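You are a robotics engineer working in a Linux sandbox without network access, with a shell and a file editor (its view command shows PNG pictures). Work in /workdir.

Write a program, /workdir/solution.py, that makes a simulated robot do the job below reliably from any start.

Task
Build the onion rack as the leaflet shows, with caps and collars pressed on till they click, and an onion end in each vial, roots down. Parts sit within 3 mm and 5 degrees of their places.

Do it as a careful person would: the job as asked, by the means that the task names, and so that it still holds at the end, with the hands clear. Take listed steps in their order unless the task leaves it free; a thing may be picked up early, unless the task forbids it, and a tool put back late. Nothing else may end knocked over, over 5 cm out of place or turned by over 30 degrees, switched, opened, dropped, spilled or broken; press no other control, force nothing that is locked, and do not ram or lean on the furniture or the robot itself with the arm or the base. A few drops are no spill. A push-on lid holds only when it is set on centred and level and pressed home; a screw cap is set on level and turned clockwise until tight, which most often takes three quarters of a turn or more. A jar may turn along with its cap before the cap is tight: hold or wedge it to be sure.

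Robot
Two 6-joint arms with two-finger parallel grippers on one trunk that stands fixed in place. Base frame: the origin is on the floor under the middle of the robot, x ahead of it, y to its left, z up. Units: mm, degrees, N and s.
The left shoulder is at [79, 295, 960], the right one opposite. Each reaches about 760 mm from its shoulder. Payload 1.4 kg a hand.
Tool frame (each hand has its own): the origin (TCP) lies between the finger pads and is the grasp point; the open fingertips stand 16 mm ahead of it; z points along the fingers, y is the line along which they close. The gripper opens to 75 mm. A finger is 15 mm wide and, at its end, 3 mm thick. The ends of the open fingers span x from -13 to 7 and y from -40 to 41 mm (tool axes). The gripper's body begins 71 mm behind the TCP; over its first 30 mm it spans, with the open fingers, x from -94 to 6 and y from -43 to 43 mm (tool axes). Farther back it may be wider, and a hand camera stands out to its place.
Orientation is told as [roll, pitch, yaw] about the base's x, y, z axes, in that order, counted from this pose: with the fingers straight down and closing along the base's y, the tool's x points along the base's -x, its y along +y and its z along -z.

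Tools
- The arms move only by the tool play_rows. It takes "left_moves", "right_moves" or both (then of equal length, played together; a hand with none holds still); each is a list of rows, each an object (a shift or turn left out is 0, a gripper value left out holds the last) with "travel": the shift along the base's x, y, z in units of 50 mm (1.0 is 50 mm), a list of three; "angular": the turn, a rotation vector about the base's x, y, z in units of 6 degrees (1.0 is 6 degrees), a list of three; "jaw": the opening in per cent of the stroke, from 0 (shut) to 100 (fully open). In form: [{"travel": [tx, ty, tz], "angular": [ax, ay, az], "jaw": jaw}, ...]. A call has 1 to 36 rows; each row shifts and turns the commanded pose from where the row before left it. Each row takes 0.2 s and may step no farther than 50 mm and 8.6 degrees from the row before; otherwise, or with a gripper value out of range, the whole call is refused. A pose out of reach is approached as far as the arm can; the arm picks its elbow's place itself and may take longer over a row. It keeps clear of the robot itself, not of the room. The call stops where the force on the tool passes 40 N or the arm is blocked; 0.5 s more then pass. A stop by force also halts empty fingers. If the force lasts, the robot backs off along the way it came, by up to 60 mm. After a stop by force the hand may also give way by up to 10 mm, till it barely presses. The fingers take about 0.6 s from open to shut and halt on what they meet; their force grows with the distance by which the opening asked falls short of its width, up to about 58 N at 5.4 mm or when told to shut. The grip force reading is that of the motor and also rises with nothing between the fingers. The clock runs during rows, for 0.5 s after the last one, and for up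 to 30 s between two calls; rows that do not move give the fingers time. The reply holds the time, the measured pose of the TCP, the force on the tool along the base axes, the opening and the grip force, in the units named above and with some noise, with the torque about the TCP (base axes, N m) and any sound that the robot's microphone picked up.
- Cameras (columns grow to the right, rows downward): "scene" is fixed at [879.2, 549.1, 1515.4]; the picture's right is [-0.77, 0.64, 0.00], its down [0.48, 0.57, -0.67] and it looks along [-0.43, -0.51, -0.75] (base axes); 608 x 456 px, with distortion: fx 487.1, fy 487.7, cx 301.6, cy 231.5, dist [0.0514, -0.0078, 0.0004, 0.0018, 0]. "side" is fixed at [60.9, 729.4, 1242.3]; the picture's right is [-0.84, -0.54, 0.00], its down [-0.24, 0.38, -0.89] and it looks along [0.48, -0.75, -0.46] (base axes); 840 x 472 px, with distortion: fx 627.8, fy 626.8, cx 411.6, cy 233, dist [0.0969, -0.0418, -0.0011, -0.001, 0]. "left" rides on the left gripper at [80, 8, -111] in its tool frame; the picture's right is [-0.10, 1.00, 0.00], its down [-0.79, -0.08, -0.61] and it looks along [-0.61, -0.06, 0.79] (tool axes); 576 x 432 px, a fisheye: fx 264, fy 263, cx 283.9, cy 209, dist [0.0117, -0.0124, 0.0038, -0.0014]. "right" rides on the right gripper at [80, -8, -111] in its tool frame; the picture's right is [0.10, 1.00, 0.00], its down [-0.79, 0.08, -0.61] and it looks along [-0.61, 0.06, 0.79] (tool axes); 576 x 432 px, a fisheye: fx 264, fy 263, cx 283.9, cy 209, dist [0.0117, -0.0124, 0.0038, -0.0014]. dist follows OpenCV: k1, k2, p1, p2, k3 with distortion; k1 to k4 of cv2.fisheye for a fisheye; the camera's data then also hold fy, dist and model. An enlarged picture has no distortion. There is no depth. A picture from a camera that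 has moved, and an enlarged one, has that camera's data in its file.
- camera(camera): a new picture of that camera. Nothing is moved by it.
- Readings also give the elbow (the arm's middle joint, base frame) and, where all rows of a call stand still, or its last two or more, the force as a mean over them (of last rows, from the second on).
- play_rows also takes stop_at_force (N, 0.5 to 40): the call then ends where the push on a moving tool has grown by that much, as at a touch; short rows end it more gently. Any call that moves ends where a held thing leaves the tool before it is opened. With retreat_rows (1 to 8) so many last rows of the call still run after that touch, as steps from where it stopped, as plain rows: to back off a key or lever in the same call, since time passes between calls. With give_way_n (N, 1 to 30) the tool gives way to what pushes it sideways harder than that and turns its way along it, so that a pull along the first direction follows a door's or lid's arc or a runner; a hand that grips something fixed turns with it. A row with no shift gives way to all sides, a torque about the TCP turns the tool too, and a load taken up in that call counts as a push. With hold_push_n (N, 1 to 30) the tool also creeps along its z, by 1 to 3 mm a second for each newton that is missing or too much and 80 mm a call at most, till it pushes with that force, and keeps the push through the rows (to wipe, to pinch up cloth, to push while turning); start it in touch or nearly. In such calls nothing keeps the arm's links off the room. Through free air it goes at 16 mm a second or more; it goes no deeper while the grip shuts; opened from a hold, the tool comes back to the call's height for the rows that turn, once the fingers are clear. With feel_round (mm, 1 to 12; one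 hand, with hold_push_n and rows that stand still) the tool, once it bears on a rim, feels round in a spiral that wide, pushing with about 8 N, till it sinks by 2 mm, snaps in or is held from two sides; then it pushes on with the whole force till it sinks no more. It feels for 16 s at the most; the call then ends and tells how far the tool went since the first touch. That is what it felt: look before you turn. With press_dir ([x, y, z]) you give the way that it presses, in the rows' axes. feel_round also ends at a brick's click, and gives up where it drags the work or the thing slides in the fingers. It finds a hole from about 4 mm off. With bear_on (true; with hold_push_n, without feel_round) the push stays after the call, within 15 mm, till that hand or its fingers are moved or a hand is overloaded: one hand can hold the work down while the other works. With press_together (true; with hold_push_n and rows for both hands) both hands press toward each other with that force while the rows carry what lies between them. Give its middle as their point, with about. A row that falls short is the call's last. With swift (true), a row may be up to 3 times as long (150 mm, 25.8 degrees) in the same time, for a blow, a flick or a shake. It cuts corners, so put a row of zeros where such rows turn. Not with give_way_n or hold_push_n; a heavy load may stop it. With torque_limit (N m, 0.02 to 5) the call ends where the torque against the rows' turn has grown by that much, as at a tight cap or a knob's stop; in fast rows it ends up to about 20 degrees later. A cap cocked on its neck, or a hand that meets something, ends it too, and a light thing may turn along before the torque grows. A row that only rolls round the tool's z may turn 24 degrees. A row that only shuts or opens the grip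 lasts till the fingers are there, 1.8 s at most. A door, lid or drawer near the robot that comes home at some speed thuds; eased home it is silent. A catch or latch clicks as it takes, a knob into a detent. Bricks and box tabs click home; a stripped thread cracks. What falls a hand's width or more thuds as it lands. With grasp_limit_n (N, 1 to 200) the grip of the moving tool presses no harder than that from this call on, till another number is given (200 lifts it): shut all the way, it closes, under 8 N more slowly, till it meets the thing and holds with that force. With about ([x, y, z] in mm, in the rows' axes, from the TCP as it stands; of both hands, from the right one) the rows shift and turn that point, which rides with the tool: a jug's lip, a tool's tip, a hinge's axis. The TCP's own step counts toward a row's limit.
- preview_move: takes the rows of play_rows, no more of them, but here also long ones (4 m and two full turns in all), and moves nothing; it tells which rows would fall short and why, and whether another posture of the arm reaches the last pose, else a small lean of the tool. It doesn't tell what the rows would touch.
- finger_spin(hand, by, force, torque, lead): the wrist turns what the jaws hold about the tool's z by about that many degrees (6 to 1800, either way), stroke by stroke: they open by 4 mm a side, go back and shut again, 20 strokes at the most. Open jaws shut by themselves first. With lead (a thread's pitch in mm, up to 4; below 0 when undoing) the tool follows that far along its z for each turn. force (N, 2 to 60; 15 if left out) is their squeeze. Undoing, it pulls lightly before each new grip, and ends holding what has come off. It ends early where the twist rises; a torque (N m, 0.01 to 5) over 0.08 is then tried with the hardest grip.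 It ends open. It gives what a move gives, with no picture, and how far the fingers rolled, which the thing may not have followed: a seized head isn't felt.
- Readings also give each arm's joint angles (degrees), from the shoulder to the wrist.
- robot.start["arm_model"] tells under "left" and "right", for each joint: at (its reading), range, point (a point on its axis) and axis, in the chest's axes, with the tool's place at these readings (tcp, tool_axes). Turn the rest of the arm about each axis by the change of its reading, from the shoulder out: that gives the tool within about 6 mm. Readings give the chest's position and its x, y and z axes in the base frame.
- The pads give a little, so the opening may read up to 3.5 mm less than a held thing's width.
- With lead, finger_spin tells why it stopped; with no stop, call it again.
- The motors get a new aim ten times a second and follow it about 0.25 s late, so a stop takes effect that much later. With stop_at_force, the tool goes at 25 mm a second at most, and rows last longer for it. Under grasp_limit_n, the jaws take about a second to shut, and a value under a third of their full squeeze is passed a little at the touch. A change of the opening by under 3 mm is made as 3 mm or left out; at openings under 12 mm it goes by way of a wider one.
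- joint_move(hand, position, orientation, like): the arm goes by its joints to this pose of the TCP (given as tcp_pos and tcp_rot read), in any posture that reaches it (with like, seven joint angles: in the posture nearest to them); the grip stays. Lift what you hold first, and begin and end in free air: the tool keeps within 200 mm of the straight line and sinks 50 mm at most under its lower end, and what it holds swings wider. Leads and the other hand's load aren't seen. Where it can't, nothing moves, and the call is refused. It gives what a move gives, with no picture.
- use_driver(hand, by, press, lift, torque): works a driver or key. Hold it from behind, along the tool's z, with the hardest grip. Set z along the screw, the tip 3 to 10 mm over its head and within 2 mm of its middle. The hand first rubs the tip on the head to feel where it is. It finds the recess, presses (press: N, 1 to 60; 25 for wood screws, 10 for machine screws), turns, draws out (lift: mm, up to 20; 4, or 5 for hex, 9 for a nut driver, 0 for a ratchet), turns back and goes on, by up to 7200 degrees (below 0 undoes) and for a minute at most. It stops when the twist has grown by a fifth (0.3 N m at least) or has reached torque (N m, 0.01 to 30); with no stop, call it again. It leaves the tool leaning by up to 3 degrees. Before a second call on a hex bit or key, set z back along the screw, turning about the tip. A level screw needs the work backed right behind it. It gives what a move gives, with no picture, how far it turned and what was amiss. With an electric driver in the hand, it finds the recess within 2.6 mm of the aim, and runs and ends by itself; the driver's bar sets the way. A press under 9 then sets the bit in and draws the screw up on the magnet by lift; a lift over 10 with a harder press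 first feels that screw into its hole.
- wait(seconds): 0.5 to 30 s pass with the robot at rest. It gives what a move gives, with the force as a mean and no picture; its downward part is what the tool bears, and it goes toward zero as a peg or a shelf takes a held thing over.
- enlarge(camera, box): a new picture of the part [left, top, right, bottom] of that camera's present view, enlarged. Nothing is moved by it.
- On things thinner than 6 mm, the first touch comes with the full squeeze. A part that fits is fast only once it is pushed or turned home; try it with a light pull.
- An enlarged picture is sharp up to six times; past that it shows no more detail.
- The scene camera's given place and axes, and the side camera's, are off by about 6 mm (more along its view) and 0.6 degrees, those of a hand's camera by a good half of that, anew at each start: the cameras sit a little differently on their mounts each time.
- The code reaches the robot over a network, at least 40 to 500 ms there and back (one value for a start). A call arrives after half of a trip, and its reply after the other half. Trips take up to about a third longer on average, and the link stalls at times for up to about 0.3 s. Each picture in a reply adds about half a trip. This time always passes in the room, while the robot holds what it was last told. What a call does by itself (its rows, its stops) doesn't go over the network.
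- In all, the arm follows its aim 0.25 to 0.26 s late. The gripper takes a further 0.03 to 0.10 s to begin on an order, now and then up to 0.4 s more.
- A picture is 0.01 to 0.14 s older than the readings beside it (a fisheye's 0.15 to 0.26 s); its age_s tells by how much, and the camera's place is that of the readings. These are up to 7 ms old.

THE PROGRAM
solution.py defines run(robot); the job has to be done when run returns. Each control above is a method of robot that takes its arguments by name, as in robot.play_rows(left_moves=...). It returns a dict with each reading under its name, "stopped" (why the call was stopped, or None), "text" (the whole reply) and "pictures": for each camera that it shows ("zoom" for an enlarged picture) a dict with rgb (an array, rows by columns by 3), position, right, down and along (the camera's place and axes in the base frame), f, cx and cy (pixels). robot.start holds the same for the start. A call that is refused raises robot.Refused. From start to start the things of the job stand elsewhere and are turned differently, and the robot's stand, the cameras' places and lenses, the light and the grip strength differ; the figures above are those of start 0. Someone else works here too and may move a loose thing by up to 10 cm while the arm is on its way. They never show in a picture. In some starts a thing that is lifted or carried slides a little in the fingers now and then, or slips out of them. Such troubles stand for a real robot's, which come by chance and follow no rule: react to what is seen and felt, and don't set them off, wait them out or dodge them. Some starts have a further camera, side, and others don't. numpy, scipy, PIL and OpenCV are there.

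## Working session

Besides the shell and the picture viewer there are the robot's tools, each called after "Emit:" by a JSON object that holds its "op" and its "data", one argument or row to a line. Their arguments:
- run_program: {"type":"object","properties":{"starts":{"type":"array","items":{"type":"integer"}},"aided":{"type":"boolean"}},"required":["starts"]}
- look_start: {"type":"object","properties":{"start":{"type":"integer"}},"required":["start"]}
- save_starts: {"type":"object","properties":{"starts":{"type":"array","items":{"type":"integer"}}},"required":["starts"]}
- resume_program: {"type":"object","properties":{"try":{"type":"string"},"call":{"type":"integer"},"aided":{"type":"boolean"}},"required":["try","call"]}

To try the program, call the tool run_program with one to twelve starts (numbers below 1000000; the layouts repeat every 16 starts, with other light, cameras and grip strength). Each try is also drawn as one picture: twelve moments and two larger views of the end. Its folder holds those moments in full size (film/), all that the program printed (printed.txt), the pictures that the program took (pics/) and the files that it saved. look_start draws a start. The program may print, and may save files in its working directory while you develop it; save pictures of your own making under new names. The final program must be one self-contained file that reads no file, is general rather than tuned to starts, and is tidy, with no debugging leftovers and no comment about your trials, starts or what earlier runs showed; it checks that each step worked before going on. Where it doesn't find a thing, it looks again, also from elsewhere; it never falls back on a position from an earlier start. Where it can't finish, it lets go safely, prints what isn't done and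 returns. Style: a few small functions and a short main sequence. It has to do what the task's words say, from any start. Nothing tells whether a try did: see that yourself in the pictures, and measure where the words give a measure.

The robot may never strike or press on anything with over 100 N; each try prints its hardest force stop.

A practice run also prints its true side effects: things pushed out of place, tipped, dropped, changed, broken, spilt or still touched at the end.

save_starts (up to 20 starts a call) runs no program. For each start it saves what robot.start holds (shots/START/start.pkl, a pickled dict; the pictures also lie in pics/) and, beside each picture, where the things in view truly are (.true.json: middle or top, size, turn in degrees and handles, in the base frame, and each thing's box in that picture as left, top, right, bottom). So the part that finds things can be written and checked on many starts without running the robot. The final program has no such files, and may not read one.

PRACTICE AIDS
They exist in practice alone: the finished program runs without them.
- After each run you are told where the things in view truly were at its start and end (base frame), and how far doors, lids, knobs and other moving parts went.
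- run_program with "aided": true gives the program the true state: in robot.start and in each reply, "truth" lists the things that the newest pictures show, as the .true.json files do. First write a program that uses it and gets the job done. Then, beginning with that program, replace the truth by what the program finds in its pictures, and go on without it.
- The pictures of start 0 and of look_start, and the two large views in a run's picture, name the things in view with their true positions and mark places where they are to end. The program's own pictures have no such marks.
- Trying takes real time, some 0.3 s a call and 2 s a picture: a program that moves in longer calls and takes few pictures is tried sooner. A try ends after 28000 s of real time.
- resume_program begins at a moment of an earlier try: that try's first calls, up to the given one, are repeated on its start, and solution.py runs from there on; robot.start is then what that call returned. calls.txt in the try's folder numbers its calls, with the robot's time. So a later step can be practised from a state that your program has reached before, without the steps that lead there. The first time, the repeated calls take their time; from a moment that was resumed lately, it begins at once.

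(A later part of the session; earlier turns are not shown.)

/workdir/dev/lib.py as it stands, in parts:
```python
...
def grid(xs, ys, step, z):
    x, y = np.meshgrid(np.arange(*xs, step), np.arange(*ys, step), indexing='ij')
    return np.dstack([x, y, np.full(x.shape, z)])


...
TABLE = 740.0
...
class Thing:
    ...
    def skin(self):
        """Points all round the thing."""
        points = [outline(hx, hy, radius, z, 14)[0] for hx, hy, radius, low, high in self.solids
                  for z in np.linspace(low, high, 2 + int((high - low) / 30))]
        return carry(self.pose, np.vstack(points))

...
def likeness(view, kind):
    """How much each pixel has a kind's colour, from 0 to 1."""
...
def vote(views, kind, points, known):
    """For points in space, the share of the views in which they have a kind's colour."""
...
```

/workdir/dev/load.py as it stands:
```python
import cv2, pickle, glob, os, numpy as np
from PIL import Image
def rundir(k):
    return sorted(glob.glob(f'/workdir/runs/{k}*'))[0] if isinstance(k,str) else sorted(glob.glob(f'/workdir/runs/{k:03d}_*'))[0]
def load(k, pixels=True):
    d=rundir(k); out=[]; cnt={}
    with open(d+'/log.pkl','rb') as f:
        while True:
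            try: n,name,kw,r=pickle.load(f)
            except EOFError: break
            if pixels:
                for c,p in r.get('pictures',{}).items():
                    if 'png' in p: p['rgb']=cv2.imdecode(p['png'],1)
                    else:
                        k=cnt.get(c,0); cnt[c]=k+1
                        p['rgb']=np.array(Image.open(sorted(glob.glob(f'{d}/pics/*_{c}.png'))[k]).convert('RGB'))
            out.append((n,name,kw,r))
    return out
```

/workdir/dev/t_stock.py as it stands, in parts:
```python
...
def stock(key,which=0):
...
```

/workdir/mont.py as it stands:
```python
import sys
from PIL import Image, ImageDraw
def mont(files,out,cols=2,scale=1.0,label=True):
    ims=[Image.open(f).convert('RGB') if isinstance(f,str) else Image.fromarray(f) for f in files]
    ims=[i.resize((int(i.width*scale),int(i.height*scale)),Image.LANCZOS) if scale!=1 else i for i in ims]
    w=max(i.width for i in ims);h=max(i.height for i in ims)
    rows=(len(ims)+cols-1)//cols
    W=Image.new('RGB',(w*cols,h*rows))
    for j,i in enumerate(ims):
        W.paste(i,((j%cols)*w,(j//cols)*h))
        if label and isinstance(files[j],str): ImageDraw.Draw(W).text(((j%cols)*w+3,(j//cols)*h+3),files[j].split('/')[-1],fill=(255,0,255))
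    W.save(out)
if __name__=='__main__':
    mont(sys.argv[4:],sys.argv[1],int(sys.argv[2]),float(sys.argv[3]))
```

```bash
cd /workdir; cat src/6_find* src/7_survey*
```

```text
# ---------------------------------------------------------------- finding things

# How high the rail lies on its riser, and an onion in its cradle.
STANDS = {'rail': 12, 'onion': 13.5}


def colours(view):
    """Redness, greenness and brightness of each pixel, as logarithms relative to the table top. Red or green that is
    burnt out is taken to outdo the next channel as it does on the table."""
    if not hasattr(view, 'colours'):
        mix = np.float32([[1, 0, -1], [-0.5, 1, -0.5], [1 / 3, 1 / 3, 1 / 3]]).T
        rgb = cv2.GaussianBlur(view.rgb.astype(np.float32), (0, 0), 1.0)
        pixels = view.project(grid((400, 620), (-420, 350), 10, TABLE))
        values = sample(rgb, pixels)[view.shows(pixels)]
        values = np.log(values[values.max(1) <= max(248, np.percentile(values.max(1), 10))] + 6) @ mix
        table = np.median(values[values[:, 2] >= np.percentile(values[:, 2], 40)], axis=0) @ inv(mix)
        light = np.log(rgb + 6) - table
        for channel in 1, 0:
            burnt = (rgb[..., channel] > 248) & (rgb[..., 2] < 232)
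            light[burnt, channel] = light[burnt, channel:channel + 2].max(1)
        view.colours = light @ mix
    return view.colours


def spot_base(view, heights):
    """Ideas of the base's pose: the best places for a bluish dark rectangle with lighter surroundings."""
    for height, margin in product(heights, (0.1, 0.055)):
        points = grid((200, 800), (-450, 400), 5, height + 22)
        pixels = view.project(points)
        red, _, bright = np.moveaxis(sample(colours(view), pixels), 2, 0)
        slate = (((red < -2 * margin) & (bright < -3 * margin)) - 0.4) * view.shows(pixels)
        best = (-np.inf,)
        for yaw in range(0, 180, 5):
            distance = Thing('base', turn('z', yaw)).distance(grid((-190, 191), (-190, 191), 5, 14))
            merit = cv2.filter2D(slate, -1, (distance <= 0) - 0.7 * (distance > 10) * (distance < 30), borderType=0)
            best = max(best, (merit.max(), yaw, *points.reshape(-1, 3)[merit.argmax()]))
        yield shift(*best[2:4], height) @ turn('z', best[1])


def fit_base(view, guesses, parts=()):
    """The share of the base's edges that a picture confirms, and the base's pose, from the best of the guesses. The
    parts are those on it, in its axes."""
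    fits = []
    for pose in guesses:
        rack = [Thing('base', pose), *(part.moved(pose) for part in parts)]
        for spread, reach, turns in ([15] * 3 + [4] * 3, 45, range(-9, 10, 3)), *[([6] * 3 + [2] * 3, 10, [0])] * 2:
            share = refit(view, rack, (), shift(rack[0].middle), spread, reach, turns)
        fits.append((share, rack[0].pose))
        if share > 0.85:
            break
    return max(fits, key=lambda fit: fit[0])


def unexplained(view, known):
    """Where a picture shows neither the hand nor a known thing."""
    free = 1 - view.blind
    for thing in known:
        paint(free, view.project(thing.skin), 0, 3)
    return free


def nearness(view, points):
    return np.clip(2 - norm(points - view.eye, axis=-1) / 330, 0, 1)


def likeness(view, kind):
    """How much each pixel has a kind's colour, from 0 to 1."""
    red, green, bright = np.moveaxis(colours(view), 2, 0)
    if kind == 'table':
        return 1.0 * (red > -0.04) * (bright > -0.8)
    if kind in ('collar', 'onion'):
        return np.clip((green - 0.06) / 0.35, 0, 1)
    return np.clip(red / 0.15 - 1.3, 0, 1) * ((green < -0.01) == (kind == 'cap'))


def vote(views, kind, points, known):
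    """For points in space, the share of the views in which they have a kind's colour."""
    votes = weights = 0
    for view in views:
        pixels = view.project(points)
        weight = sample(unexplained(view, known), pixels, outside=0) * nearness(view, points)
        votes, weights = votes + weight * sample(likeness(view, kind), pixels), weights + weight
    return votes / (weights + 0.15)


def colour_maps(views, kind, poses, known, cells):
    """For each pose over the origin, how well such a part on each cell fits the views' colours."""
    heights = (np.arange(6, 84, 15) if kind == 'post' else np.arange(5, 24, 6.5))[:, None, None, None] * Z
    votes = vote(views, kind, cells + heights, known)
    half = 4 * int(np.abs(Thing(kind, poses[0]).skin[:, :2]).max() / 4 + 5)
    window = grid((-half, half + 1), (-half, half + 1), 4, 0) + heights
    for pose in poses:
        distance = Thing(kind, pose).distance(window)
        inside = np.clip(0.3 - distance / 3, 0, 1)
        if kind == 'onion':
            inside *= np.interp(carry(inv(pose), window)[..., 2], [30, 105], [-0.3, 1])
        around = (distance > 7) & (distance < 15) & inside.any(axis=(1, 2), keepdims=True)
        kernels = inside / np.abs(inside).sum() - around / around.sum()
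        yield sum(cv2.filter2D(layer, -1, kernel, borderType=0)
                  for layer, kernel in zip(votes, kernels) if kernel.any())


def edge_merit(view, poses, edges, free, blur, strong):
    """For each pose, the share of the edges that the view shows at all, and the share that it confirms."""
    points, directions = carry(poses, edges[0]), edges[1] @ np.swapaxes(poses[..., :3, :3], -1, -2)
    pixels, across = view.edge_pixels(points.reshape(-1, 3), directions.reshape(-1, 3))
    shown = sample(free, pixels, outside=0)
    confirmed = shown * np.clip(contrast(view.slopes(blur), pixels, across) / strong, -1, 1)
    return np.array([shown, confirmed]).reshape(2, len(poses), -1).mean(2)


def edge_maps(views, kind, poses, known, cells):
    """For each pose over the origin, how well such a round part on each cell fits the views' edges."""
    edges = [column[::6] for column in Thing('can', np.eye(4), SHAPES[kind]).edges([300, 0, 300])]
    for pose in poses:
        votes = weights = 0
        for view in views:
            near = nearness(view, cells) * view.shows(view.project(cells + 20 * Z))
            shares = np.zeros((2, *near.shape))
            if near.any():
                places = shift(cells[near > 0]) @ pose
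                ex, ey, _ = (inv(places) @ view.pose[:, 3])[:, :3].T
                places = places @ turn('z', np.degrees(np.arctan2(ey, ex)))
                shares[:, near > 0] = edge_merit(view, places, edges, unexplained(view, known), 1.3, 0.25)
            shares = ndimage.maximum_filter(shares, (1, 2, 2))
            votes, weights = votes + near * shares[1], weights + near * shares[0]
        yield votes / (weights + 0.7)


def candidates(views, kind, known, table, stands):
    """Parts of a kind at the poses that the views speak for, each with its merit, the best first."""
    low, high = table.skin.min(0) + 12, table.skin.max(0) - 12
    cells = grid((low[0], high[0]), (low[1], high[1]), 4, TABLE)
    on_stand = np.all([stand.distance(cells + Z) > 0 for stand in stands], 0) != bool(stands)
    yaws = {'rail': range(0, 180, 3), 'onion': range(0, 360, 5)}.get(kind, [0])
    poses = [raised(resting(kind, yaw), height) for height in sorted({0, STANDS.get(kind, 0)}) for yaw in yaws]
    maps = np.array(list((edge_maps if kind == 'vial' else colour_maps)(views, kind, poses, known, cells)))
    if kind in STANDS:
        maps[:len(yaws)] *= ~on_stand
        maps[len(yaws):] *= on_stand
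    merit, best = maps.max(0), maps.argmax(0)
    merit *= np.min([thing.distance(cells + 14 * Z) for thing in known], 0) > 6
    peaks = np.argwhere((merit == ndimage.maximum_filter(merit, 9)) & (merit > 0.1))
    found = [(merit[i, j], Thing(kind, shift(cells[i, j]) @ poses[best[i, j]])) for i, j in peaks]
    return sorted(found, key=lambda candidate: -candidate[0])


def yaws_of(part):
    """The turns at which to look for a part. A post's colours tell nothing about its turn."""
    return range(-45, 45, 9) if part.kind == 'post' else [0]


def confirm(views, part, others):
    """Fits a part in the views that show it best, and gives the share of its edges that they confirm."""
    def worth(view):
        points = part.skin
        shown = view.shows(view.project(points)) & ~np.any([other.hides(view.eye, points, 0) for other in others], 0)
        return shown.mean() ** 3 / norm(part.middle - view.eye)

    yaw = 0.01 if part.kind in ('cap', 'vial', 'collar') else 3
    fits = [align(view, [part], shift(part.middle), [4, 4, 0.3, 0.01, 0.01, yaw], 7, others, yaws_of(part))
            for view in sorted(views, key=worth)[-3:]]
    middle = np.median([part.moved(move).middle for move, _ in fits], axis=0)
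    part.pose = max(fits, key=lambda fit: fit[1])[0] @ part.pose
    part.pose = shift(middle - part.middle) @ part.pose
    return np.mean([share for _, share in fits])


def find_parts(views, kind, count, known, table, stands):
    """Up to so many loose parts of a kind."""
    rated = [(merit * confirm(views, part, known), part)
             for merit, part in candidates(views, kind, known, table, stands)[:count + 3]]
    parts = []
    for merit, part in sorted(rated, key=lambda candidate: -candidate[0]):
        if merit > 0.16 and all(other.distance(part.skin).min() > -2 for other in parts):
            parts.append(part)
    return parts[:count]


def stands_under(part):
    """The riser under the rail, or an onion's share of the cradle with its two forks."""
    if part.kind == 'rail':
        return [Thing('stand', level(part.pose), [(130, 35, 0, 0, 4)])]
    pose = level(part.pose @ turn('y', -90))
    forks = [Thing('fork', pose @ shift(x, 0, 0), [(2, 11, 0, 0, 22)]) for x in (33, 98)]
    return [Thing('stand', pose @ shift(66, 0, 0), [(72, 30, 0, 0, 5)]), *forks]


def find_leaflet(views):
    """The leaning leaflet, by the edges of its board."""
    poses = np.array([shift(x, y, TABLE) @ turn('z', yaw) @ turn('y', 28)
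                      for x in range(600, 860, 8) for y in range(-300, 200, 8) for yaw in range(-12, 13, 3)])
    corners = [(0, -212, 300), (0, -212, 0), (0, 212, 0), (0, 212, 300)]
    edges = joined(segment(corners[i - 1], corners[i], 35) for i in range(4))
    merit = sum(edge_merit(view, poses, edges, 1 - view.blind, 2, 0.5)[1] for view in views)
    return Thing('leaflet', poses[merit.argmax()])


def find_table(views, known):
    """A column through that part of the table top which is in reach: the rectangle that has the table's colour."""
    cells = grid((170, 830), (-720, 560), 5, TABLE)
    top = vote(views, 'table', cells, known) > 0.5
    labels = ndimage.label(ndimage.binary_opening(top, iterations=2))[0]
    top = labels == np.bincount(labels.ravel(), top.ravel() * (labels.ravel() > 0)).argmax()
    xs, ys = cells[top.sum(1) > 60, 0, 0], cells[0, top.sum(0) > 25, 1]
    if not len(xs) or not len(ys):
        raise Trouble('the table is not to be seen')
    centre = (xs[0] + 830) / 2, (ys[0] + ys[-1]) / 2, TABLE
    return Thing('table', shift(centre), [((830 - xs[0]) / 2, (ys[-1] - ys[0]) / 2, 0, -100, 100)])


# ---------------------------------------------------------------- surveying the bench

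# The spread, reach and turns with which to fit a part that may be caught askew over its seat.
ASKEW = [4, 4, 8, 5, 5, 2], 20, range(-6, 7, 2)


class Bench:
    """The arms, and what is known of the table, the rack so far, the loose parts and the fixtures round them. After a
    mishap, the focus is the spot that needs another look."""

    def __init__(self, robot):
        self.arms = [Arm(robot, side) for side in ('left', 'right')]
        self.table, self.focus, self.rack, self.loose = None, None, [], []
        self.fixtures = [Thing('platform', shift(0, 0, 700), [(165, 440, 0, 0, 150)])]

    def things(self, *but):
        return [thing for thing in self.rack + self.loose + self.fixtures if thing not in but]

    def seat(self, kind, x):
        return self.rack[0].pose @ shift(x, 0, SEATS[kind].height)

    def vacant(self, kind):
        """The places along the base where a kind of part is still missing."""
        taken = [part.pose for part in self.rack if part.kind == kind]
        return [x for x in SEATS[kind].places if all(norm((pose - self.seat(kind, x))[:2, 3]) > 20 for pose in taken)]

    def carries(self, part):
        """Whether a loose part is caught on the rack."""
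        return self.rack[0].distance(np.array([[*part.middle[:2], TABLE + 14]]))[0] < 0

    def set_rack(self, pose):
        """Takes the base, with all that is on it, to stand level at a pose."""
        motion = level(pose) @ inv(self.rack[0].pose)
        self.rack = [part.moved(motion) for part in self.rack]

    def make_room(self, arm):
        for other in self.arms:
            if other is not arm:
                park(other, self.things())


def viewpoint(arm, target, heading, pitch, height, aside):
    """A pose with the tool at the height from which the camera sees the target well above the fingers, or as near to
    that as the arm reaches."""
    pose = tool_pose([0, 0, height], heading, pitch)
    eye, sight = (pose @ arm.mount)[:3, 3], pose[:3, :3] @ [-0.3, aside, 0.95]
    pose = shift(target - eye - sight * (target[2] - eye[2]) / sight[2]) @ pose
    inward = (arm.foot[:3, 3] - pose[:3, 3]) * [1, 1, 0]
    poses = shift(np.outer(np.linspace(0, 0.4, 101), inward)) @ pose
    return poses[np.minimum(arm.solve(poses)[1], 10).argmax()]


def lookouts(arm):
    """Poses from which an arm's camera overlooks the table."""
    return [tool_pose([x, arm.sign * y, z], arm.sign * heading, pitch) for x, y, z, heading, pitch in
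            [(420, 70, 970, -10, 18), (470, 310, 980, -5, 22), (350, 350, 950, 0, 0), (350, 130, 950, 0, 0)]]


def lookouts_on(arm, centre):
    """Poses from which an arm's camera sees a point on the table, in postures that differ widely, one of them with the
    elbow nearly straight."""
    way = (centre - arm.foot[:3, 3]) * [1, 1, 0]
    bearing = np.degrees(np.arctan2(way[1], way[0]))
    poses = [viewpoint(arm, centre, bearing + arm.sign * swing, pitch, TABLE + height, arm.sign * aside) for
             swing, pitch, height, aside in [(-30, 10, 160, 0.2), (-25, 35, 160, -0.2), (0, 25, 230, 0),
                                             (45, 35, 160, 0.2), (45, 5, 170, -0.2)]]
    poses.insert(3, viewpoint(arm, centre + 0.3 * way, bearing, max(-3, (norm(way) - 490) / 6), TABLE + 170, 0))
    return [pose for pose in poses if arm.solve(pose)[1] > 3]


def calibrate(arm, base):
    """Calibrates an arm on the base, whose pose the first arm finds. Returns that pose and the views taken."""
    views, sightings, tips_found, seen = [], [], False, base
    poses = lookouts(arm)
    while poses:
        arm.glide(poses.pop(0), straight=False)
        tips_found = arm.find_fingertips()
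        views.append(arm.look())
        guesses = [seen] if sightings else spot_base(views[-1], TABLE + np.array([0, 18, -18, 36, -36]))
        share, pose = fit_base(views[-1], guesses)
        if share < 0.75:
            continue
        if not sightings:
            seen = level(pose)
            poses += lookouts_on(arm, seen[:3, 3])
        sightings.append((views[-1].q, inv(pose) @ views[-1].pose))
        seen = arm.calibrate(sightings, level(seen))
    if len(sightings) < 3 or not tips_found:
        raise Trouble(f'the {arm.side} arm could not calibrate itself on the base')
    base = level(seen) if base is None else base
    if base[:3, 0] @ seen[:3, 0] < 0:
        seen = seen @ turn('z', 180)
    arm.foot = base @ inv(seen) @ arm.shoulder
    for view in views:
        view.pose = arm.true(view.q) @ arm.mount
    return base, views


def take_stock(bench, views):
    """Finds the parts that are on the table."""
    known = bench.rack + [thing for thing in bench.fixtures if thing.kind == 'leaflet']
    stands = [thing for thing in bench.fixtures if thing.kind == 'stand']
    taken = [part.kind for part in bench.loose + [arm.load for arm in bench.arms if arm.load]]
    for kind in 'rail', 'post', 'cap', 'collar', 'onion', 'vial':
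        count = len(bench.vacant(kind)) - taken.count(kind)
        if count > 0:
            bench.loose += find_parts(views, kind, count, known + bench.loose, bench.table, stands)
    if not stands:
        bench.fixtures += [stand for part in bench.loose if part.kind in STANDS for stand in stands_under(part)]


def survey(bench):
    """Calibrates the arms and finds everything on the table."""
    base, views = None, []
    for arm in bench.arms:
        bench.make_room(arm)
        base, taken = calibrate(arm, base)
        views += taken
    bench.rack = [Thing('base', base)]
    leaflet = find_leaflet(views)
    bench.table = find_table(views, [*bench.rack, leaflet])
    wall = Thing('wall', shift(500, bench.table.skin[:, 1].min() - 110, TABLE), [(600, 100, 0, 0, 600)])
    behind = Thing('leaflet', level(leaflet.pose) @ shift(100, 0, 0), [(90, 212, 0, 0, 15)])
    bench.fixtures += [leaflet, behind, wall]
    take_stock(bench, views)


def tour(bench, arm, poses):
    """The views from those of the poses that the hand can get to, if need be a little higher."""
    bench.make_room(arm)
    for pose in poses:
        higher = shift(np.outer(np.arange(0, 120, 20), Z)) @ pose
        clear = (room(higher, bulk(arm), bench.things()).min(1) > 30) & (arm.solve(higher)[1] > 0)
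        if clear.any():
            with suppress(Trouble):
                travel(arm, higher[clear.argmax()], bench.things())
                view = arm.look()
                if arm.load:
                    view.cover(arm.held.skin)
                else:
                    arm.jaw = 100.0
                yield view


def find_rack(bench, views):
    """Finds the base, with all that is on it, standing level where it was or else anywhere."""
    base, *parts = bench.rack
    parts = [part.moved(inv(base.pose)) for part in parts]
    for anywhere in False, True:
        fits = []
        for view in views:
            guesses = [guess @ turn('z', 180 * (guess[:3, 0] @ base.pose[:3, 0] < 0))
                       for guess in (spot_base(view, [TABLE]) if anywhere else [base.pose])]
            share, pose = fit_base(view, guesses, parts)
            fits.append((share * (tilt_of(pose) < 2.5 and abs(pose[2, 3] - TABLE) < 8), pose))
        share, pose = max(fits, key=lambda fit: fit[0])
        if share > 0.55:
            return bench.set_rack(pose)


def find_on_rack(bench, views, kind):
    """Finds the parts of a kind that have slid into their places unseen, and the rail if it is caught on a peg."""
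    for x in bench.vacant(kind) if SEATS[kind].free else []:
        seat = bench.seat(kind, x)
        part = Thing(kind, seat)
        fitted = kind == 'rail' and any(refit(view, [part], bench.rack, seat, *ASKEW, 0.7) >= 0.7 for view in views[:3])
        if confirm(views, part, bench.rack) > 0.65 and norm((part.pose - seat)[:3, 3]) < 7:
            bench.rack.append(Thing(kind, seat))
        elif fitted:
            bench.loose.append(part)


def look_again(bench, kind):
    """Surveys the table anew, and its focus most of all."""
    views, spot, bench.focus = [], np.r_[bench.focus, TABLE], None
    for arm in bench.arms:
        views += tour(bench, arm, lookouts(arm) + (lookouts_on(arm, spot) if arm.sign * spot[1] > -100 else []))
    if not views:
        raise Trouble('the hands cannot get to where they see the table')
    views.sort(key=lambda view: -view.shows(view.project(bench.rack[0].skin)).mean())
    bench.loose = []
    find_rack(bench, views[:4])
    find_on_rack(bench, views, kind)
    take_stock(bench, views)
```

```bash
cd /workdir; cat src/8_handle* src/9_job*
```

```text
# ---------------------------------------------------------------- handling parts

SEEN = 0.4  # the share of its edges by which a thing counts as seen
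# Some parts go straight down into their places. After a miss, the aim is nudged along the camera's line of sight, where
# it is least sure. The others are drawn in sideways, and after a miss that way is swung round.
NUDGES = {'rail': 2, 'cap': 2.5, 'onion': 6}
ATTEMPTS = [(0, 0), (0, 0), (40, -1), (-40, 1), (0, -2)]
# How a part may have swung about the line of the grip, how it may have rolled, and how loosely it sits otherwise.
LOOSENESS = {'rail': (range(-5, 36, 5), (0, -2, 2, -4, 4), [3, 3, 1, 1.5, 1.5, 2]),
             'onion': ([0], [0], [3, 0.5, 1, 1, 1, 0.2])}


def look_round(arm, things, margin=12):
    return arm.look(None if things[0].kind == 'rail' else np.vstack([thing.skin for thing in things]), margin)


def lift(arm, height):
    arm.glide(raised(arm.pose, height), 10)
    arm.rest()


def attainable(arm, pose, things):
    return arm.solve(pose)[1] > -2 and room(pose, hand_balls(arm.gap), things).min() > -4


def line_up(bench, arm, part, grasp):
    """Brings the open fingers down round a loose part, and looks at it twice on the way."""
    others = bench.things(part)
    yaw = 0.01 if GRIPS[part.kind].headings is ROUND and tilt_of(part.pose) < 45 else 4
    flat = part.kind in STANDS and room(part.pose @ grasp, hand_balls(0), []).min() < 4
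    travel(arm, raised(part.pose @ grasp, 45), bench.things())
    for heights, reach, turns in ([22], 16, yaws_of(part)), ([9, -3 * flat], 3, [0]):
        view = look_round(arm, [part], 8 + 1.5 * reach)
        if refit(view, [part], others, shift(part.middle), [6, 6, 2, 0.3, 0.3, yaw], reach, turns, SEEN) < SEEN:
            raise Trouble(f'the {part.kind} is not where it was seen')
        if not attainable(arm, raised(part.pose @ grasp, 2), others):
            raise Trouble(f'the {part.kind} cannot be gripped as planned')
        arm.descend(part.pose @ grasp, heights)


def pick(bench, arm, part, grasp):
    """Grips a loose part and lifts it."""
    grip = GRIPS[part.kind]
    by_end = abs(grasp[0, 3]) > 100
    gap = FULL_GAP if by_end else grip.gap
    bench.make_room(arm)
    arm.jaw = 100 * gap / FULL_GAP
    line_up(bench, arm, part, grasp)
    error = gap_between(np.eye(4), inv(arm.pose) @ part.pose @ grasp)
    arm.play([arm.target] * 6, gap=grip.shut, grasp_limit_n=200 if grip.shut else 60)
    if not arm.grips or all(abs(arm.gap + 1.5 - hold[4]) > 3.5 for hold in grip.holds):
        arm.play([arm.target] * 2, gap=gap)
        lift(arm, 35)
        raise Trouble(f'the fingers did not close properly on the {part.kind}')
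    if part.kind == 'rail':  # the pads turn it square to themselves
        grasp = displaced(grasp, np.r_[0, 0, 0, -wrap(yaw_of(grasp @ turn('z', 90)), 180) * Z])
    arm.load, arm.source = Thing(part.kind, twist(error * [1, 0, 1, 0, 1, 0]) @ inv(grasp)), part.pose
    bench.loose.remove(part)
    lift(arm, 30)


def release(arm):
    arm.relax()
    kind, arm.load = arm.load.kind, None
    arm.play([arm.target] * 2, gap=max(GRIPS[kind].gap, arm.gap + 15))
    lift(arm, 35)


def look_at_load(arm, view, others):
    """Corrects the load's pose in the hand from a picture, and tells whether it is seen. It turns most easily about
    the line of the grip, but a slim onion does not show that to the camera."""
    tool = view.pose @ inv(arm.mount)
    swings, rolls, spread = LOOSENESS.get(arm.load.kind, (range(-20, 21, 5), [0], [3, 3, 1, 1, 1, 2]))
    guesses = [arm.load.moved(tool @ twist(np.r_[0, 0, 0, roll * arm.load.pose[:3, 1]])) for roll in rolls]
    pivot = tool @ shift(0, 0, 8) @ turn('x', 90)
    shares = [refit(view, [guess], others, pivot, spread, 7, swings) for guess in guesses]
    best = np.argmax(shares - 0.03 * np.abs(rolls))
    if shares[best] >= SEEN:
        arm.load.pose = inv(tool) @ guesses[best].pose
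    return shares[best] >= SEEN


def tool_for(arm, goal, height=0, aside=(0, 0, 0), spin=(0, 0, 0)):
    """The tool's pose that has the load's foot at a height over its goal, moved aside and turned about that foot."""
    return displaced(raised(goal, height), np.r_[aside, spin]) @ inv(arm.load.pose)


def set_down(bench, arm, goal):
    """Puts the load down on the table, under a pose just over it."""
    travel(arm, tool_for(arm, goal, 25), bench.things())
    look_at_load(arm, look_round(arm, [arm.held]), bench.things())
    arm.descend(tool_for(arm, goal), [10, 3])
    arm.rest()
    arm.bear([(tool_for(arm, goal, -3), -1 * Z, 4)], np.zeros(3))
    bench.loose.append(Thing(arm.load.kind, raised(goal, -3)))
    release(arm)


def put_away(bench, arm):
    """Puts the load down wherever that is easiest, or else back where it came from, leaning no more than the way it
    sits in the hand demands."""
    kind, grip, skin = arm.load.kind, GRIPS[arm.load.kind], Thing(arm.load.kind, np.eye(4)).skin
    poses = np.array(free_poses([arm], kind, bench.table, bench.things()) or [raised(arm.source, 3)])[:, None]
    poses = (poses @ turn('z', grip.headings[:, 0] - grip.headings[0, 0])).reshape(-1, 4, 4)
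    bench.make_room(arm)
    for lean in 0, 12, -12, 25, -25, 45, -45:
        goals = poses @ twist(np.r_[0, 0, 0, lean * arm.load.pose[1, :3]])
        goals[:, 2, 3] += carry(poses, skin)[..., 2].min(1) - carry(goals, skin)[..., 2].min(1)
        costs = strain(arm, raised(goals, 3) @ inv(arm.load.pose), grip.gap, bench.things())
        if np.isfinite(costs).any():
            set_down(bench, arm, goals[costs.argmin()])
            bench.loose[-1].pose = raised(poses[costs.argmin()], -3)
            return
    raise Trouble(f'there is no room to put the {kind} down')


def sight(bench, arm, goal, reach):
    """Corrects what is known of the load and of the rack by a look at both. Returns where the goal, which is given in
    the base's axes, then lies."""
    kind, seat = arm.load.kind, SEATS[arm.load.kind]
    mouth = Thing('mouth', raised(bench.rack[0].pose @ goal, seat.mouth), [(28, 28, 0, -10, 0)])
    view = look_round(arm, [arm.held, mouth])
    if not look_at_load(arm, view, bench.rack):
        raise Trouble(f'the {kind} is not in the hand as it was gripped')
    if kind == 'onion':
        view = look_round(arm, [mouth], 80)
    pivot, spread = shift(mouth.pose[:3, 3]), [4, 4, 3, 0.5, 0.5, 1]
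    share = refit(view, bench.rack, [arm.held], pivot, spread, reach, (0, -1.5, 1.5), SEEN)
    if share < SEEN and (kind != 'onion' or view.shows(view.project(mouth.skin)).mean() > 0.7):
        raise Trouble('the rack is not where it was seen')
    place = bench.rack[0].pose @ goal
    if not attainable(arm, tool_for(arm, place, max(0, seat.free - 3)), bench.things()):
        raise Trouble(f'the {kind} cannot be put in as it now sits in the hand')
    return place


def height_over(arm, goal):
    """How far the load's highest end is over its goal."""
    return (arm.held.skin - Thing(arm.load.kind, goal).skin)[:, 2].max()


def way_in(arm, goal, swing):
    """The level direction in which the load's foot is drawn into its hole, or zeros if it is to go straight down."""
    if arm.load.kind in NUDGES:
        return np.zeros(3)
    way = turn('z', swing)[:3, :3] @ (arm.foot - goal)[:3, 3] * [1, 1, 0]
    if arm.load.kind == 'post':
        way = max((goal[:3, :3] @ [a, b, 0] for a in (-1, 1) for b in (-1, 1)), key=way.dot) * [1, 1, 0]
    return way / norm(way)


def slanted(arm, goal, way, height):
    """The tool's pose that has the load's foot at a height, a little short of its hole, its leading edge dipped."""
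    return tool_for(arm, goal, height, -7 * way, 8 * np.cross(Z, way))


def enter(arm, goal, way):
    """Lowers the load's foot into the mouth of its hole. A dipped edge is drawn against the hole's wall first."""
    seat = SEATS[arm.load.kind]
    start = slanted(arm, goal, way, seat.mouth)
    arm.descend(start, [9, 4.5])
    arm.rest()
    if way.any():
        steps = [(start, -2 * Z, 4), (raised(shift(7 * way) @ start, -1), 2 * way - 2.5 * Z, 6),
                 (tool_for(arm, goal, seat.mouth - 3), 1.5 * way - 2.5 * Z, 5)]
    else:
        steps = [(raised(start, -3), 0 * Z, 3)]
    arm.bear(steps + [(tool_for(arm, goal, max(0, seat.mouth - 12)), -2 * Z, 4)], arm.load.pose[:3, 3])
    return height_over(arm, goal) < seat.entered


def sink(arm, goal):
    """Lowers a part that has entered its hole, and rocks it about the hole's mouth if it catches."""
    seat = SEATS[arm.load.kind]
    mouth = shift(goal[:3, 3] + (seat.mouth - 6) * Z)
    for rock in 0, 2, 3.5:
        steps, height = [], height_over(arm, goal)
        if rock:
            for angle in np.arange(20) * 40:
                cone = twist(np.r_[0, 0, 0, min(1, angle / 360) * rock * turn('z', angle)[:3, 0]])
                steps.append((mouth @ cone @ inv(mouth) @ tool_for(arm, goal, height - 3), -2.5 * Z, 1))
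        elif height > seat.drop + 25:
            steps.append((tool_for(arm, goal, seat.drop + 14), 0 * Z, 10))
        push = 0 if seat.drop else -2
        arm.bear(steps + [(tool_for(arm, goal, seat.drop + 2), push * Z, 5)], arm.load.pose[:3, 3])
        if height_over(arm, goal) < seat.free:
            return True
    return False


def press(arm, goal):
    """Presses the load home, harder and harder until it clicks."""
    foot, pose = arm.load.pose[:3, 3], arm.pose
    for force in 12, 19, 26, 32:
        if arm.clicks or not arm.bear([(pose, -force * Z, 4), (pose, -force * Z, 2)], foot):
            break
    arm.bear([(pose, -2 * Z, 5)], foot)
    return arm.clicks > 0


def check_seat(bench, arm, part):
    """Looks at a part that has been put in. Counts it to the rack or, if it is not seated, to the loose parts."""
    place = inv(bench.rack[0].pose) @ part.pose
    for search in ([0.5, 0.5, 4, 2, 2, 0.5], 8), ASKEW:
        view = look_round(arm, [part])
        sure = refit(view, bench.rack, [part], shift(part.middle), [3, 3, 2, 0.5, 0.5, 1], 5, least=SEEN) > 0.5
        part.pose = bench.rack[0].pose @ place
        seen = Thing(part.kind, part.pose)
        share = refit(view, [seen], bench.rack, shift(part.pose[:3, 3]), *search)
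        if sure and share > 0.55 and norm(seen.middle - part.middle) < (6 if part.kind == 'onion' else 3.5):
            return bench.rack.append(part)
        lift(arm, 20)
    if not sure or share < 0.65:
        raise Trouble(f'the {part.kind} is not to be seen in its place')
    bench.loose.append(seen)


def insert(bench, arm, goal):
    """Sets the load into its place on the rack and lets go of it."""
    kind, seat, place = arm.load.kind, SEATS[arm.load.kind], goal
    goal = inv(bench.rack[0].pose) @ goal
    arm.clicks = 0
    travel(arm, slanted(arm, place, way_in(arm, place, 0), seat.hover), bench.things())
    for attempt, (swing, nudge) in enumerate(ATTEMPTS):
        way, aside = way_in(arm, place, swing), shift(nudge * NUDGES.get(kind, 0) * np.cross(arm.pose[:3, 1], Z))
        if attempt:
            arm.glide(slanted(arm, aside @ place, way, seat.hover), 10)
        place = sight(bench, arm, goal, 10 if kind == 'onion' else 18)
        arm.descend(slanted(arm, aside @ place, way, seat.mouth), [(seat.hover - seat.mouth) / 2 + 1])
        place = sight(bench, arm, goal, 4)
        if (enter(arm, aside @ place, way) or arm.clicks) and (sink if seat.free else press)(arm, place):
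            release(arm)
            part = Thing(kind, place)
            return check_seat(bench, arm, part) if seat.free else bench.rack.append(part)
        arm.relax()
        lift(arm, seat.mouth + 16 - height_over(arm, place))
    raise Trouble(f'the {kind} does not go into its place')


# ---------------------------------------------------------------- the job

DETOUR = 8
QUARTERS = [(450, 250), (450, -300), (620, -200), (620, 150)]


def plan(bench, kind):
    """The easiest next move for a loose part of a kind: the part, the move, and whether it ends on the rack. One that
    is caught on the rack goes first. If no grasp suits both ends of its way, a part is first put down elsewhere."""
    arms, things, drop = bench.arms, bench.things(), SEATS[kind].drop
    starts = {part: rate(arms, kind, part.pose, bench.things(part)) for part in bench.loose if part.kind == kind}
    if not starts:
        raise Trouble(f'no loose {kind} is to be seen')
    caught = [part for part in starts if bench.carries(part)]
    starts = {part: starts[part] for part in caught or starts}
    ends = [rate(arms, kind, raised(bench.seat(kind, x), drop), bench.things(*caught)) for x in bench.vacant(kind)]
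    options = []
    for (part, start), end in product(starts.items(), ends):
        move = best_move(kind, start, end)
        options.append((move.cost, part, move._replace(goal=raised(move.goal, -drop)), True))
    if min(option[0] for option in options) > 3 * DETOUR:
        for pose in free_poses(arms, kind, bench.table, things):
            stop = rate(arms, kind, pose, things)
            onward = min(best_move(kind, stop, end).cost for end in ends)
            for part, start in starts.items():
                move = best_move(kind, start, stop)
                options.append((move.cost + onward + DETOUR, part, move, False))
    cost, *choice = min(options, key=lambda option: option[0])
    if not np.isfinite(cost):
        raise Trouble(f'no hand can take the next {kind} to its place')
    return choice


def advance(bench, kind):
    """Makes the next move with a part of a kind, and remembers the tool's pose if that goes wrong."""
    bench.set_rack(bench.rack[0].pose)
    part, move, final = plan(bench, kind)
    pose = part.pose @ move.grasp
    try:
        pick(bench, move.arm, part, move.grasp)
        pose = move.goal @ move.grasp
        (insert if final else set_down)(bench, move.arm, move.goal)
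    except Trouble:
        move.arm.mishaps.append(pose)
        bench.focus = pose[:2, 3]
        raise


def empty_hands(bench):
    for arm in bench.arms:
        if arm.load:
            put_away(bench, arm)


def install(bench, kind):
    """Puts all parts of a kind onto the rack. After each mishap it looks round again."""
    for attempt in range(6 + 3 * len(SEATS[kind].places)):
        try:
            if bench.focus is not None:
                look_again(bench, kind)
                empty_hands(bench)
            if bench.vacant(kind):
                advance(bench, kind)
            if not bench.vacant(kind):
                return
        except Trouble as trouble:
            print(f'Looking again: {trouble}.')
            if bench.focus is None:
                bench.focus = QUARTERS[attempt % 4]
    raise Trouble(f'not every {kind} could be put in')


def run(robot):
    bench = Bench(robot)
    try:
        survey(bench)
        for kind in SEATS:
            install(bench, kind)
        print('The rack is built.')
    except (Trouble, robot.Refused) as trouble:
        missing = [f'{len(bench.vacant(kind))} x {kind}' for kind in SEATS if bench.vacant(kind)]
        print(f'Not done, because {trouble}. Still to be put in: {", ".join(missing)}.')
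        with suppress(Trouble, robot.Refused):
            empty_hands(bench)
    for arm in bench.arms:
        with suppress(Trouble, robot.Refused):
            park(arm, bench.things())
```

```bash
cd /workdir/dev; cat t52.py t_stock.py t63.py; cat hooks.py | head -120
```

```text
from t51 import *
from fits import records
def bench_of(key,which=1):
    cal={}; k=0; start=None
    for n,name,kw,r in records(key):
        if start is None and isinstance(r,dict) and 'arm_model' in r: start=r
        if name=='note' and kw.get('what')=='cal': cal[kw['side']]=kw
        if name=='note' and kw.get('what')=='stock':
            if k==which: break
            k+=1
    b=Bench(Fake(pickle.load(open('/workdir/shots/0/start.pkl','rb'))))
    for a in b.arms:
        c=cal[a.side]; a.zero,a.flex,a.mount,a.foot,a.offset=c['zero'],c['flex'],c['mount'],c['foot'],c['offset']
    T=[Thing(*t) for t in kw['things']]
    return b,T,kw
if __name__=='__main__':
    b,T,kw=bench_of(sys.argv[1]); print(kw['table'][0][:3,3],yaw_of(kw['table'][0]),kw['table'][1]); print([(t.kind,t.middle.astype(int)[:2].tolist()) for t in T])
"""t_stock.py RUN_startS...: redo the first take_stock and fit_base of a logged run, compare with the truth"""
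from dbg import *
import time,lib
KINDS={'slate base':'base','square post':'post','vial rail':'rail','growing vial':'vial','green onion end':'onion','post cap':'cap','vial collar':'collar'}
def stock(key,which=0):
    pics={}; truth=[]; k=0
    for n,name,kw,r in load(key):
        if name=='start': st=r
        for t in r.get('truth',[]):
            truth=[s for s in truth if not(s['name']==t['name'] and norm(np.subtract(s['centre'],t['centre']))<15)]+[t]
        if name=='camera': pics[n]=r['pictures'][kw['camera']]
        if name=='note' and kw.get('what')=='stock':
            if k==which: break
            k+=1
    views=[]
    for num,pose,tool,gap in kw['views']:
        v=View(pics[num]); v.pose=pose; views.append(v)
        for piece in hand_pieces(gap): v.cover(carry(tool,piece))
    things=[Thing(*t) for t in kw['things']]
    b=Bench(Fake(st)); b.rack=things[:kw['rack']]; b.table=Thing('table',*kw['table']); b.fixtures=[t for t in things if t.kind in('leaflet','wall','platform')]
    return b,views,truth
if __name__=='__main__':
  for key in sys.argv[1:]:
    b,views,truth=stock(key); t0=time.time()
    sh=[fit_base(v,[b.rack[0].pose])[0] for v in views]; t1=time.time()
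    print(key,'base',' '.join('%.0f'%(100*s) for s in sh),'%.0fs'%(t1-t0))
    B=[t for t in truth if t['name']=='slate base'][0]; B=shift(*B['centre'][:2],740)@turn('z',B['yaw'])
    if B[:3,0]@b.rack[0].pose[:3,0]<0: B=B@turn('z',180)
    W=b.rack[0].pose@inv(B); log=[]; c0=lib.confirm; cand0=lib.candidates; cm={}
    def cand(*a):
        r=cand0(*a); cm.update({p:m for m,p in r}); return r
    def conf(v,p,o):
        s=c0(v,p,o); log.append((p,s)); return s
    lib.confirm=conf; lib.candidates=cand; take_stock(b,views); lib.confirm=c0; lib.candidates=cand0
    for kind in SEATS:
        T=[(carry(W,[t['centre']])[0],t['yaw']+yaw_of(W)) for t in truth if KINDS[t['name']]==kind]; o=[]
        for p,s in log:
            if p.kind==kind:
                c,y=min(T,key=lambda t:norm(t[0]-p.middle)); d=norm((c-p.middle)[:2])
                o.append('%s%.0fx%.0f:%s'%('+' if p in b.loose else '-',100*cm[p],100*s,('%.0f'%d+('/%.0f'%wrap(yaw_of(p.pose)-y,90) if kind=='post' else '')) if d<30 else 'X'))
        print('  ',kind,*o,end=';')
    print(' %.0fs'%(time.time()-t1),flush=True)
from dbg import *
from fits import records
import time
ims=[]
for n,name,kw,r in records(sys.argv[1]):
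    if name=='start':
        for p in r['pictures'].values(): p['rgb']=cv2.imdecode(p['png'],1)
        arm=Arm(Fake(r),'left')
    if name=='camera' and n<15:
        p=r['pictures'][kw['camera']]; p['rgb']=cv2.imdecode(p['png'],1); v=View(p); t0=time.time()
        for piece in hand_pieces(75): v.cover(carry(v.pose@inv(arm.mount),piece))
        s,pose=fit_base(v,spot_base(v,TABLE+np.array([0,18,-18,36,-36]))); print(n,'%.2f'%s,pose[:3,3],'%.0fs'%(time.time()-t0))
        ims+=[draw(v,[Thing('base',pose)]),(255*np.dstack([likeness(v,'cap'),likeness(v,'onion'),likeness(v,'post')])).astype(np.uint8),(255*np.dstack([likeness(v,'table')]*3)).astype(np.uint8)]
mont(ims,'/tmp/m1.png',3,.7)


# ---- development hooks
import time as _time
np.set_printoptions(precision=1, suppress=True, linewidth=200)
KINDS = {'slate base': 'base', 'square post': 'post', 'vial rail': 'rail', 'growing vial': 'vial', 'green onion end': 'onion', 'post cap': 'cap', 'vial collar': 'collar'}
_dbg = dict(robot=None, quiet=True, bench=None)


def say(*a):
    _dbg['robot'].note(what='say', text=' '.join(str(x) for x in a))


def _wrap(name):
    def deco(g):
        f = globals()[name]
        globals()[name] = lambda *a, **k: g(f, *a, **k)
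    return deco


@_wrap('refit')
def _(f, view, things, others, pivot, spread, reach, turns=(0,), least=0.0):
    before = [(t.kind, t.pose, t.solids) for t in things]
    share = f(view, things, others, pivot, spread, reach, turns, least)
    move = things[0].pose @ inv(before[0][1])
    _dbg['robot'].note(what='align', pose=view.pose, things=before, others=[(t.kind, t.pose, t.solids) for t in others],
                       pivot=pivot, spread=spread, reach=reach, move=move, share=share, pic=view.number, tool=view.tool, gap=view.gap)
    _dbg['last'] = share, gap_between(pivot, move @ pivot); _dbg.setdefault('shares', []).append(share)
    return share


_view = Arm.view
def _numbered(self, picture):
    view = _view(self, picture); view.number = self.robot.n; view.tool = view.pose @ inv(self.mount); view.gap = self.gap
    return view
Arm.view = _numbered


def _true(arm, kind, near):
    T = [t for t in arm.reply.get('truth', []) if KINDS.get(t['name']) == kind]
    B = [t for t in arm.reply.get('truth', []) if t['name'] == 'slate base']
    if B: _dbg['B'] = B[0]
    if not T or 'B' not in _dbg or not _dbg['bench'].rack: return None
    base = _dbg['bench'].rack[0].pose
    B = shift(*_dbg['B']['centre'][:2], 740) @ turn('z', _dbg['B']['yaw'])
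    if B[:3, 0] @ base[:3, 0] < 0: B = B @ turn('z', 180)
    W = base @ inv(B)
    t = min(T, key=lambda t: norm(carry(W, [t['centre']])[0] - near))
    d = carry(W, [t['centre']])[0] - near
    return (d, t['tilt']) if norm(d) < 150 else None


@_wrap('calibrate')
def _(f, arm, base):
    base, views = f(arm, base)
    _dbg['robot'].note(what='cal', side=arm.side, zero=arm.zero, flex=arm.flex, mount=arm.mount, foot=arm.foot, base=base, offset=arm.offset)
    say('CAL', arm.side, 'zero', arm.zero, 'offset', gap_between(np.eye(4), arm.offset), 'foot', gap_between(arm.shoulder, arm.foot), 'shares', np.round(_dbg.pop('bases', []), 2).tolist())
    return base, views


@_wrap('fit_base')
def _(f, *a):
    r = f(*a); _dbg.setdefault('bases', []).append(r[0]); return r


@_wrap('take_stock')
def _(f, bench, views):
    t0 = _time.process_time(); f(bench, views)
    _dbg['robot'].note(what='stock', views=[(v.number, v.pose, v.tool, v.gap) for v in views], things=[(t.kind, t.pose, t.solids) for t in bench.things()], table=(bench.table.pose, bench.table.solids), rack=len(bench.rack))
    say('STOCK %.0fs' % (_time.process_time() - t0), 'base', bench.rack[0].middle, np.round(_dbg.pop('bases', []), 2).tolist(), 'rack', len(bench.rack), *['%s%s' % (t.kind, t.middle.astype(int)[:2].tolist()) for t in bench.loose])


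@_wrap('plan')
def _(f, bench, kind):
    t0 = _time.process_time(); part, m, final = f(bench, kind)
    pitch = lambda p: -np.degrees(np.arctan2(p[2, 0], -p[2, 2]))
    say('PLAN', kind, m.arm.side, 'final' if final else 'relay', part.middle.astype(int), '->', m.goal[:3, 3].astype(int), 'cost %.1f pitch %.0f>%.0f' % (m.cost, pitch(part.pose @ m.grasp), pitch(m.goal @ m.grasp)),
        'hold', m.grasp[:3, 3], 't=%.0f cpu %.0f' % (m.arm.reply['clock'], _time.process_time() - t0))
    return part, m, final


@_wrap('pick')
def _(f, bench, arm, part, grasp):
    before = part.middle; f(bench, arm, part, grasp)
    say('  picked: moved', part.middle - before, 'share %.2f' % _dbg['last'][0], 'gap', arm.gap, 'load', gap_between(inv(grasp), arm.load.pose)[:3], 'true', _true(arm, part.kind, arm.held.middle))


@_wrap('look_at_load')
def _(f, arm, view, others):
    before = arm.load.pose; _dbg['shares'] = []; r = f(arm, view, others); _dbg['load'] = max(_dbg['shares']), gap_between(before, arm.load.pose); return r


@_wrap('sight')
def _(f, bench, arm, goal, reach):
    try:
        return f(bench, arm, goal, reach)
    finally:
        say('  sight load %.2f' % _dbg['load'][0], _dbg['load'][1], 'rack %.2f' % _dbg['last'][0], _dbg['last'][1][:3], 'tilt %.0f' % tilt_of(arm.held.pose), 'true', _true(arm, arm.load.kind, arm.held.middle))


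def _traced(name):
    @_wrap(name)
    def _(f, arm, goal, *a):
        r = f(arm, goal, *a)
        say('  ', name, r, 'h %.1f' % height_over(arm, goal), gap_between(goal, arm.held.pose), 'F', arm.reply[arm.side + '_ft_force'], 'gap', arm.gap, 'clicks', arm.clicks,
            'true', _true(arm, arm.load.kind, Thing(arm.load.kind, goal).middle))
        return r


for _n in ('enter', 'sink', 'press'):
    _traced(_n)


@_wrap('check_seat')
def _(f, bench, arm, part):
    n = arm.robot.n
    try:
        f(bench, arm, part)
    finally:
        say('  CHECK', part.kind, '%.2f' % _dbg['last'][0], _dbg['last'][1], 'true', _true(arm, part.kind, part.middle), 'calls', arm.robot.n - n, 'ok' if part in bench.rack else 'REJECTED')
```

```bash
cd /workdir/dev; export OMP_NUM_THREADS=1 OPENBLAS_NUM_THREADS=1; cat > t68.py <<'E'
from t_stock import *
ims=[]
for key in sys.argv[1:]:
    b,views,truth=stock(key)
    print(key,'logged table',b.table.skin.min(0),b.table.skin.max(0))
    known=[*b.rack,b.fixtures[1]]
    cells = grid((170, 830), (-720, 560), 5, TABLE)
    v=vote(views,'table',cells,known)
    ims.append(np.dstack([(255*v).astype(np.uint8)]*3)[::-1,::-1].repeat(2,0).repeat(2,1))
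    if len(sys.argv)==2:
        for v in views[::3]:
            ims+=[v.rgb,(255*np.dstack([likeness(v,'table')]*3)).astype(np.uint8)]
mont(ims,'/tmp/m1.png',3,.7)
E
python t68.py 032_start160; grep -n "def mont" -A12 dbg.py
```

```text
032_start160 logged table [ 335. -525.  640.] [830. 210. 840.]
```

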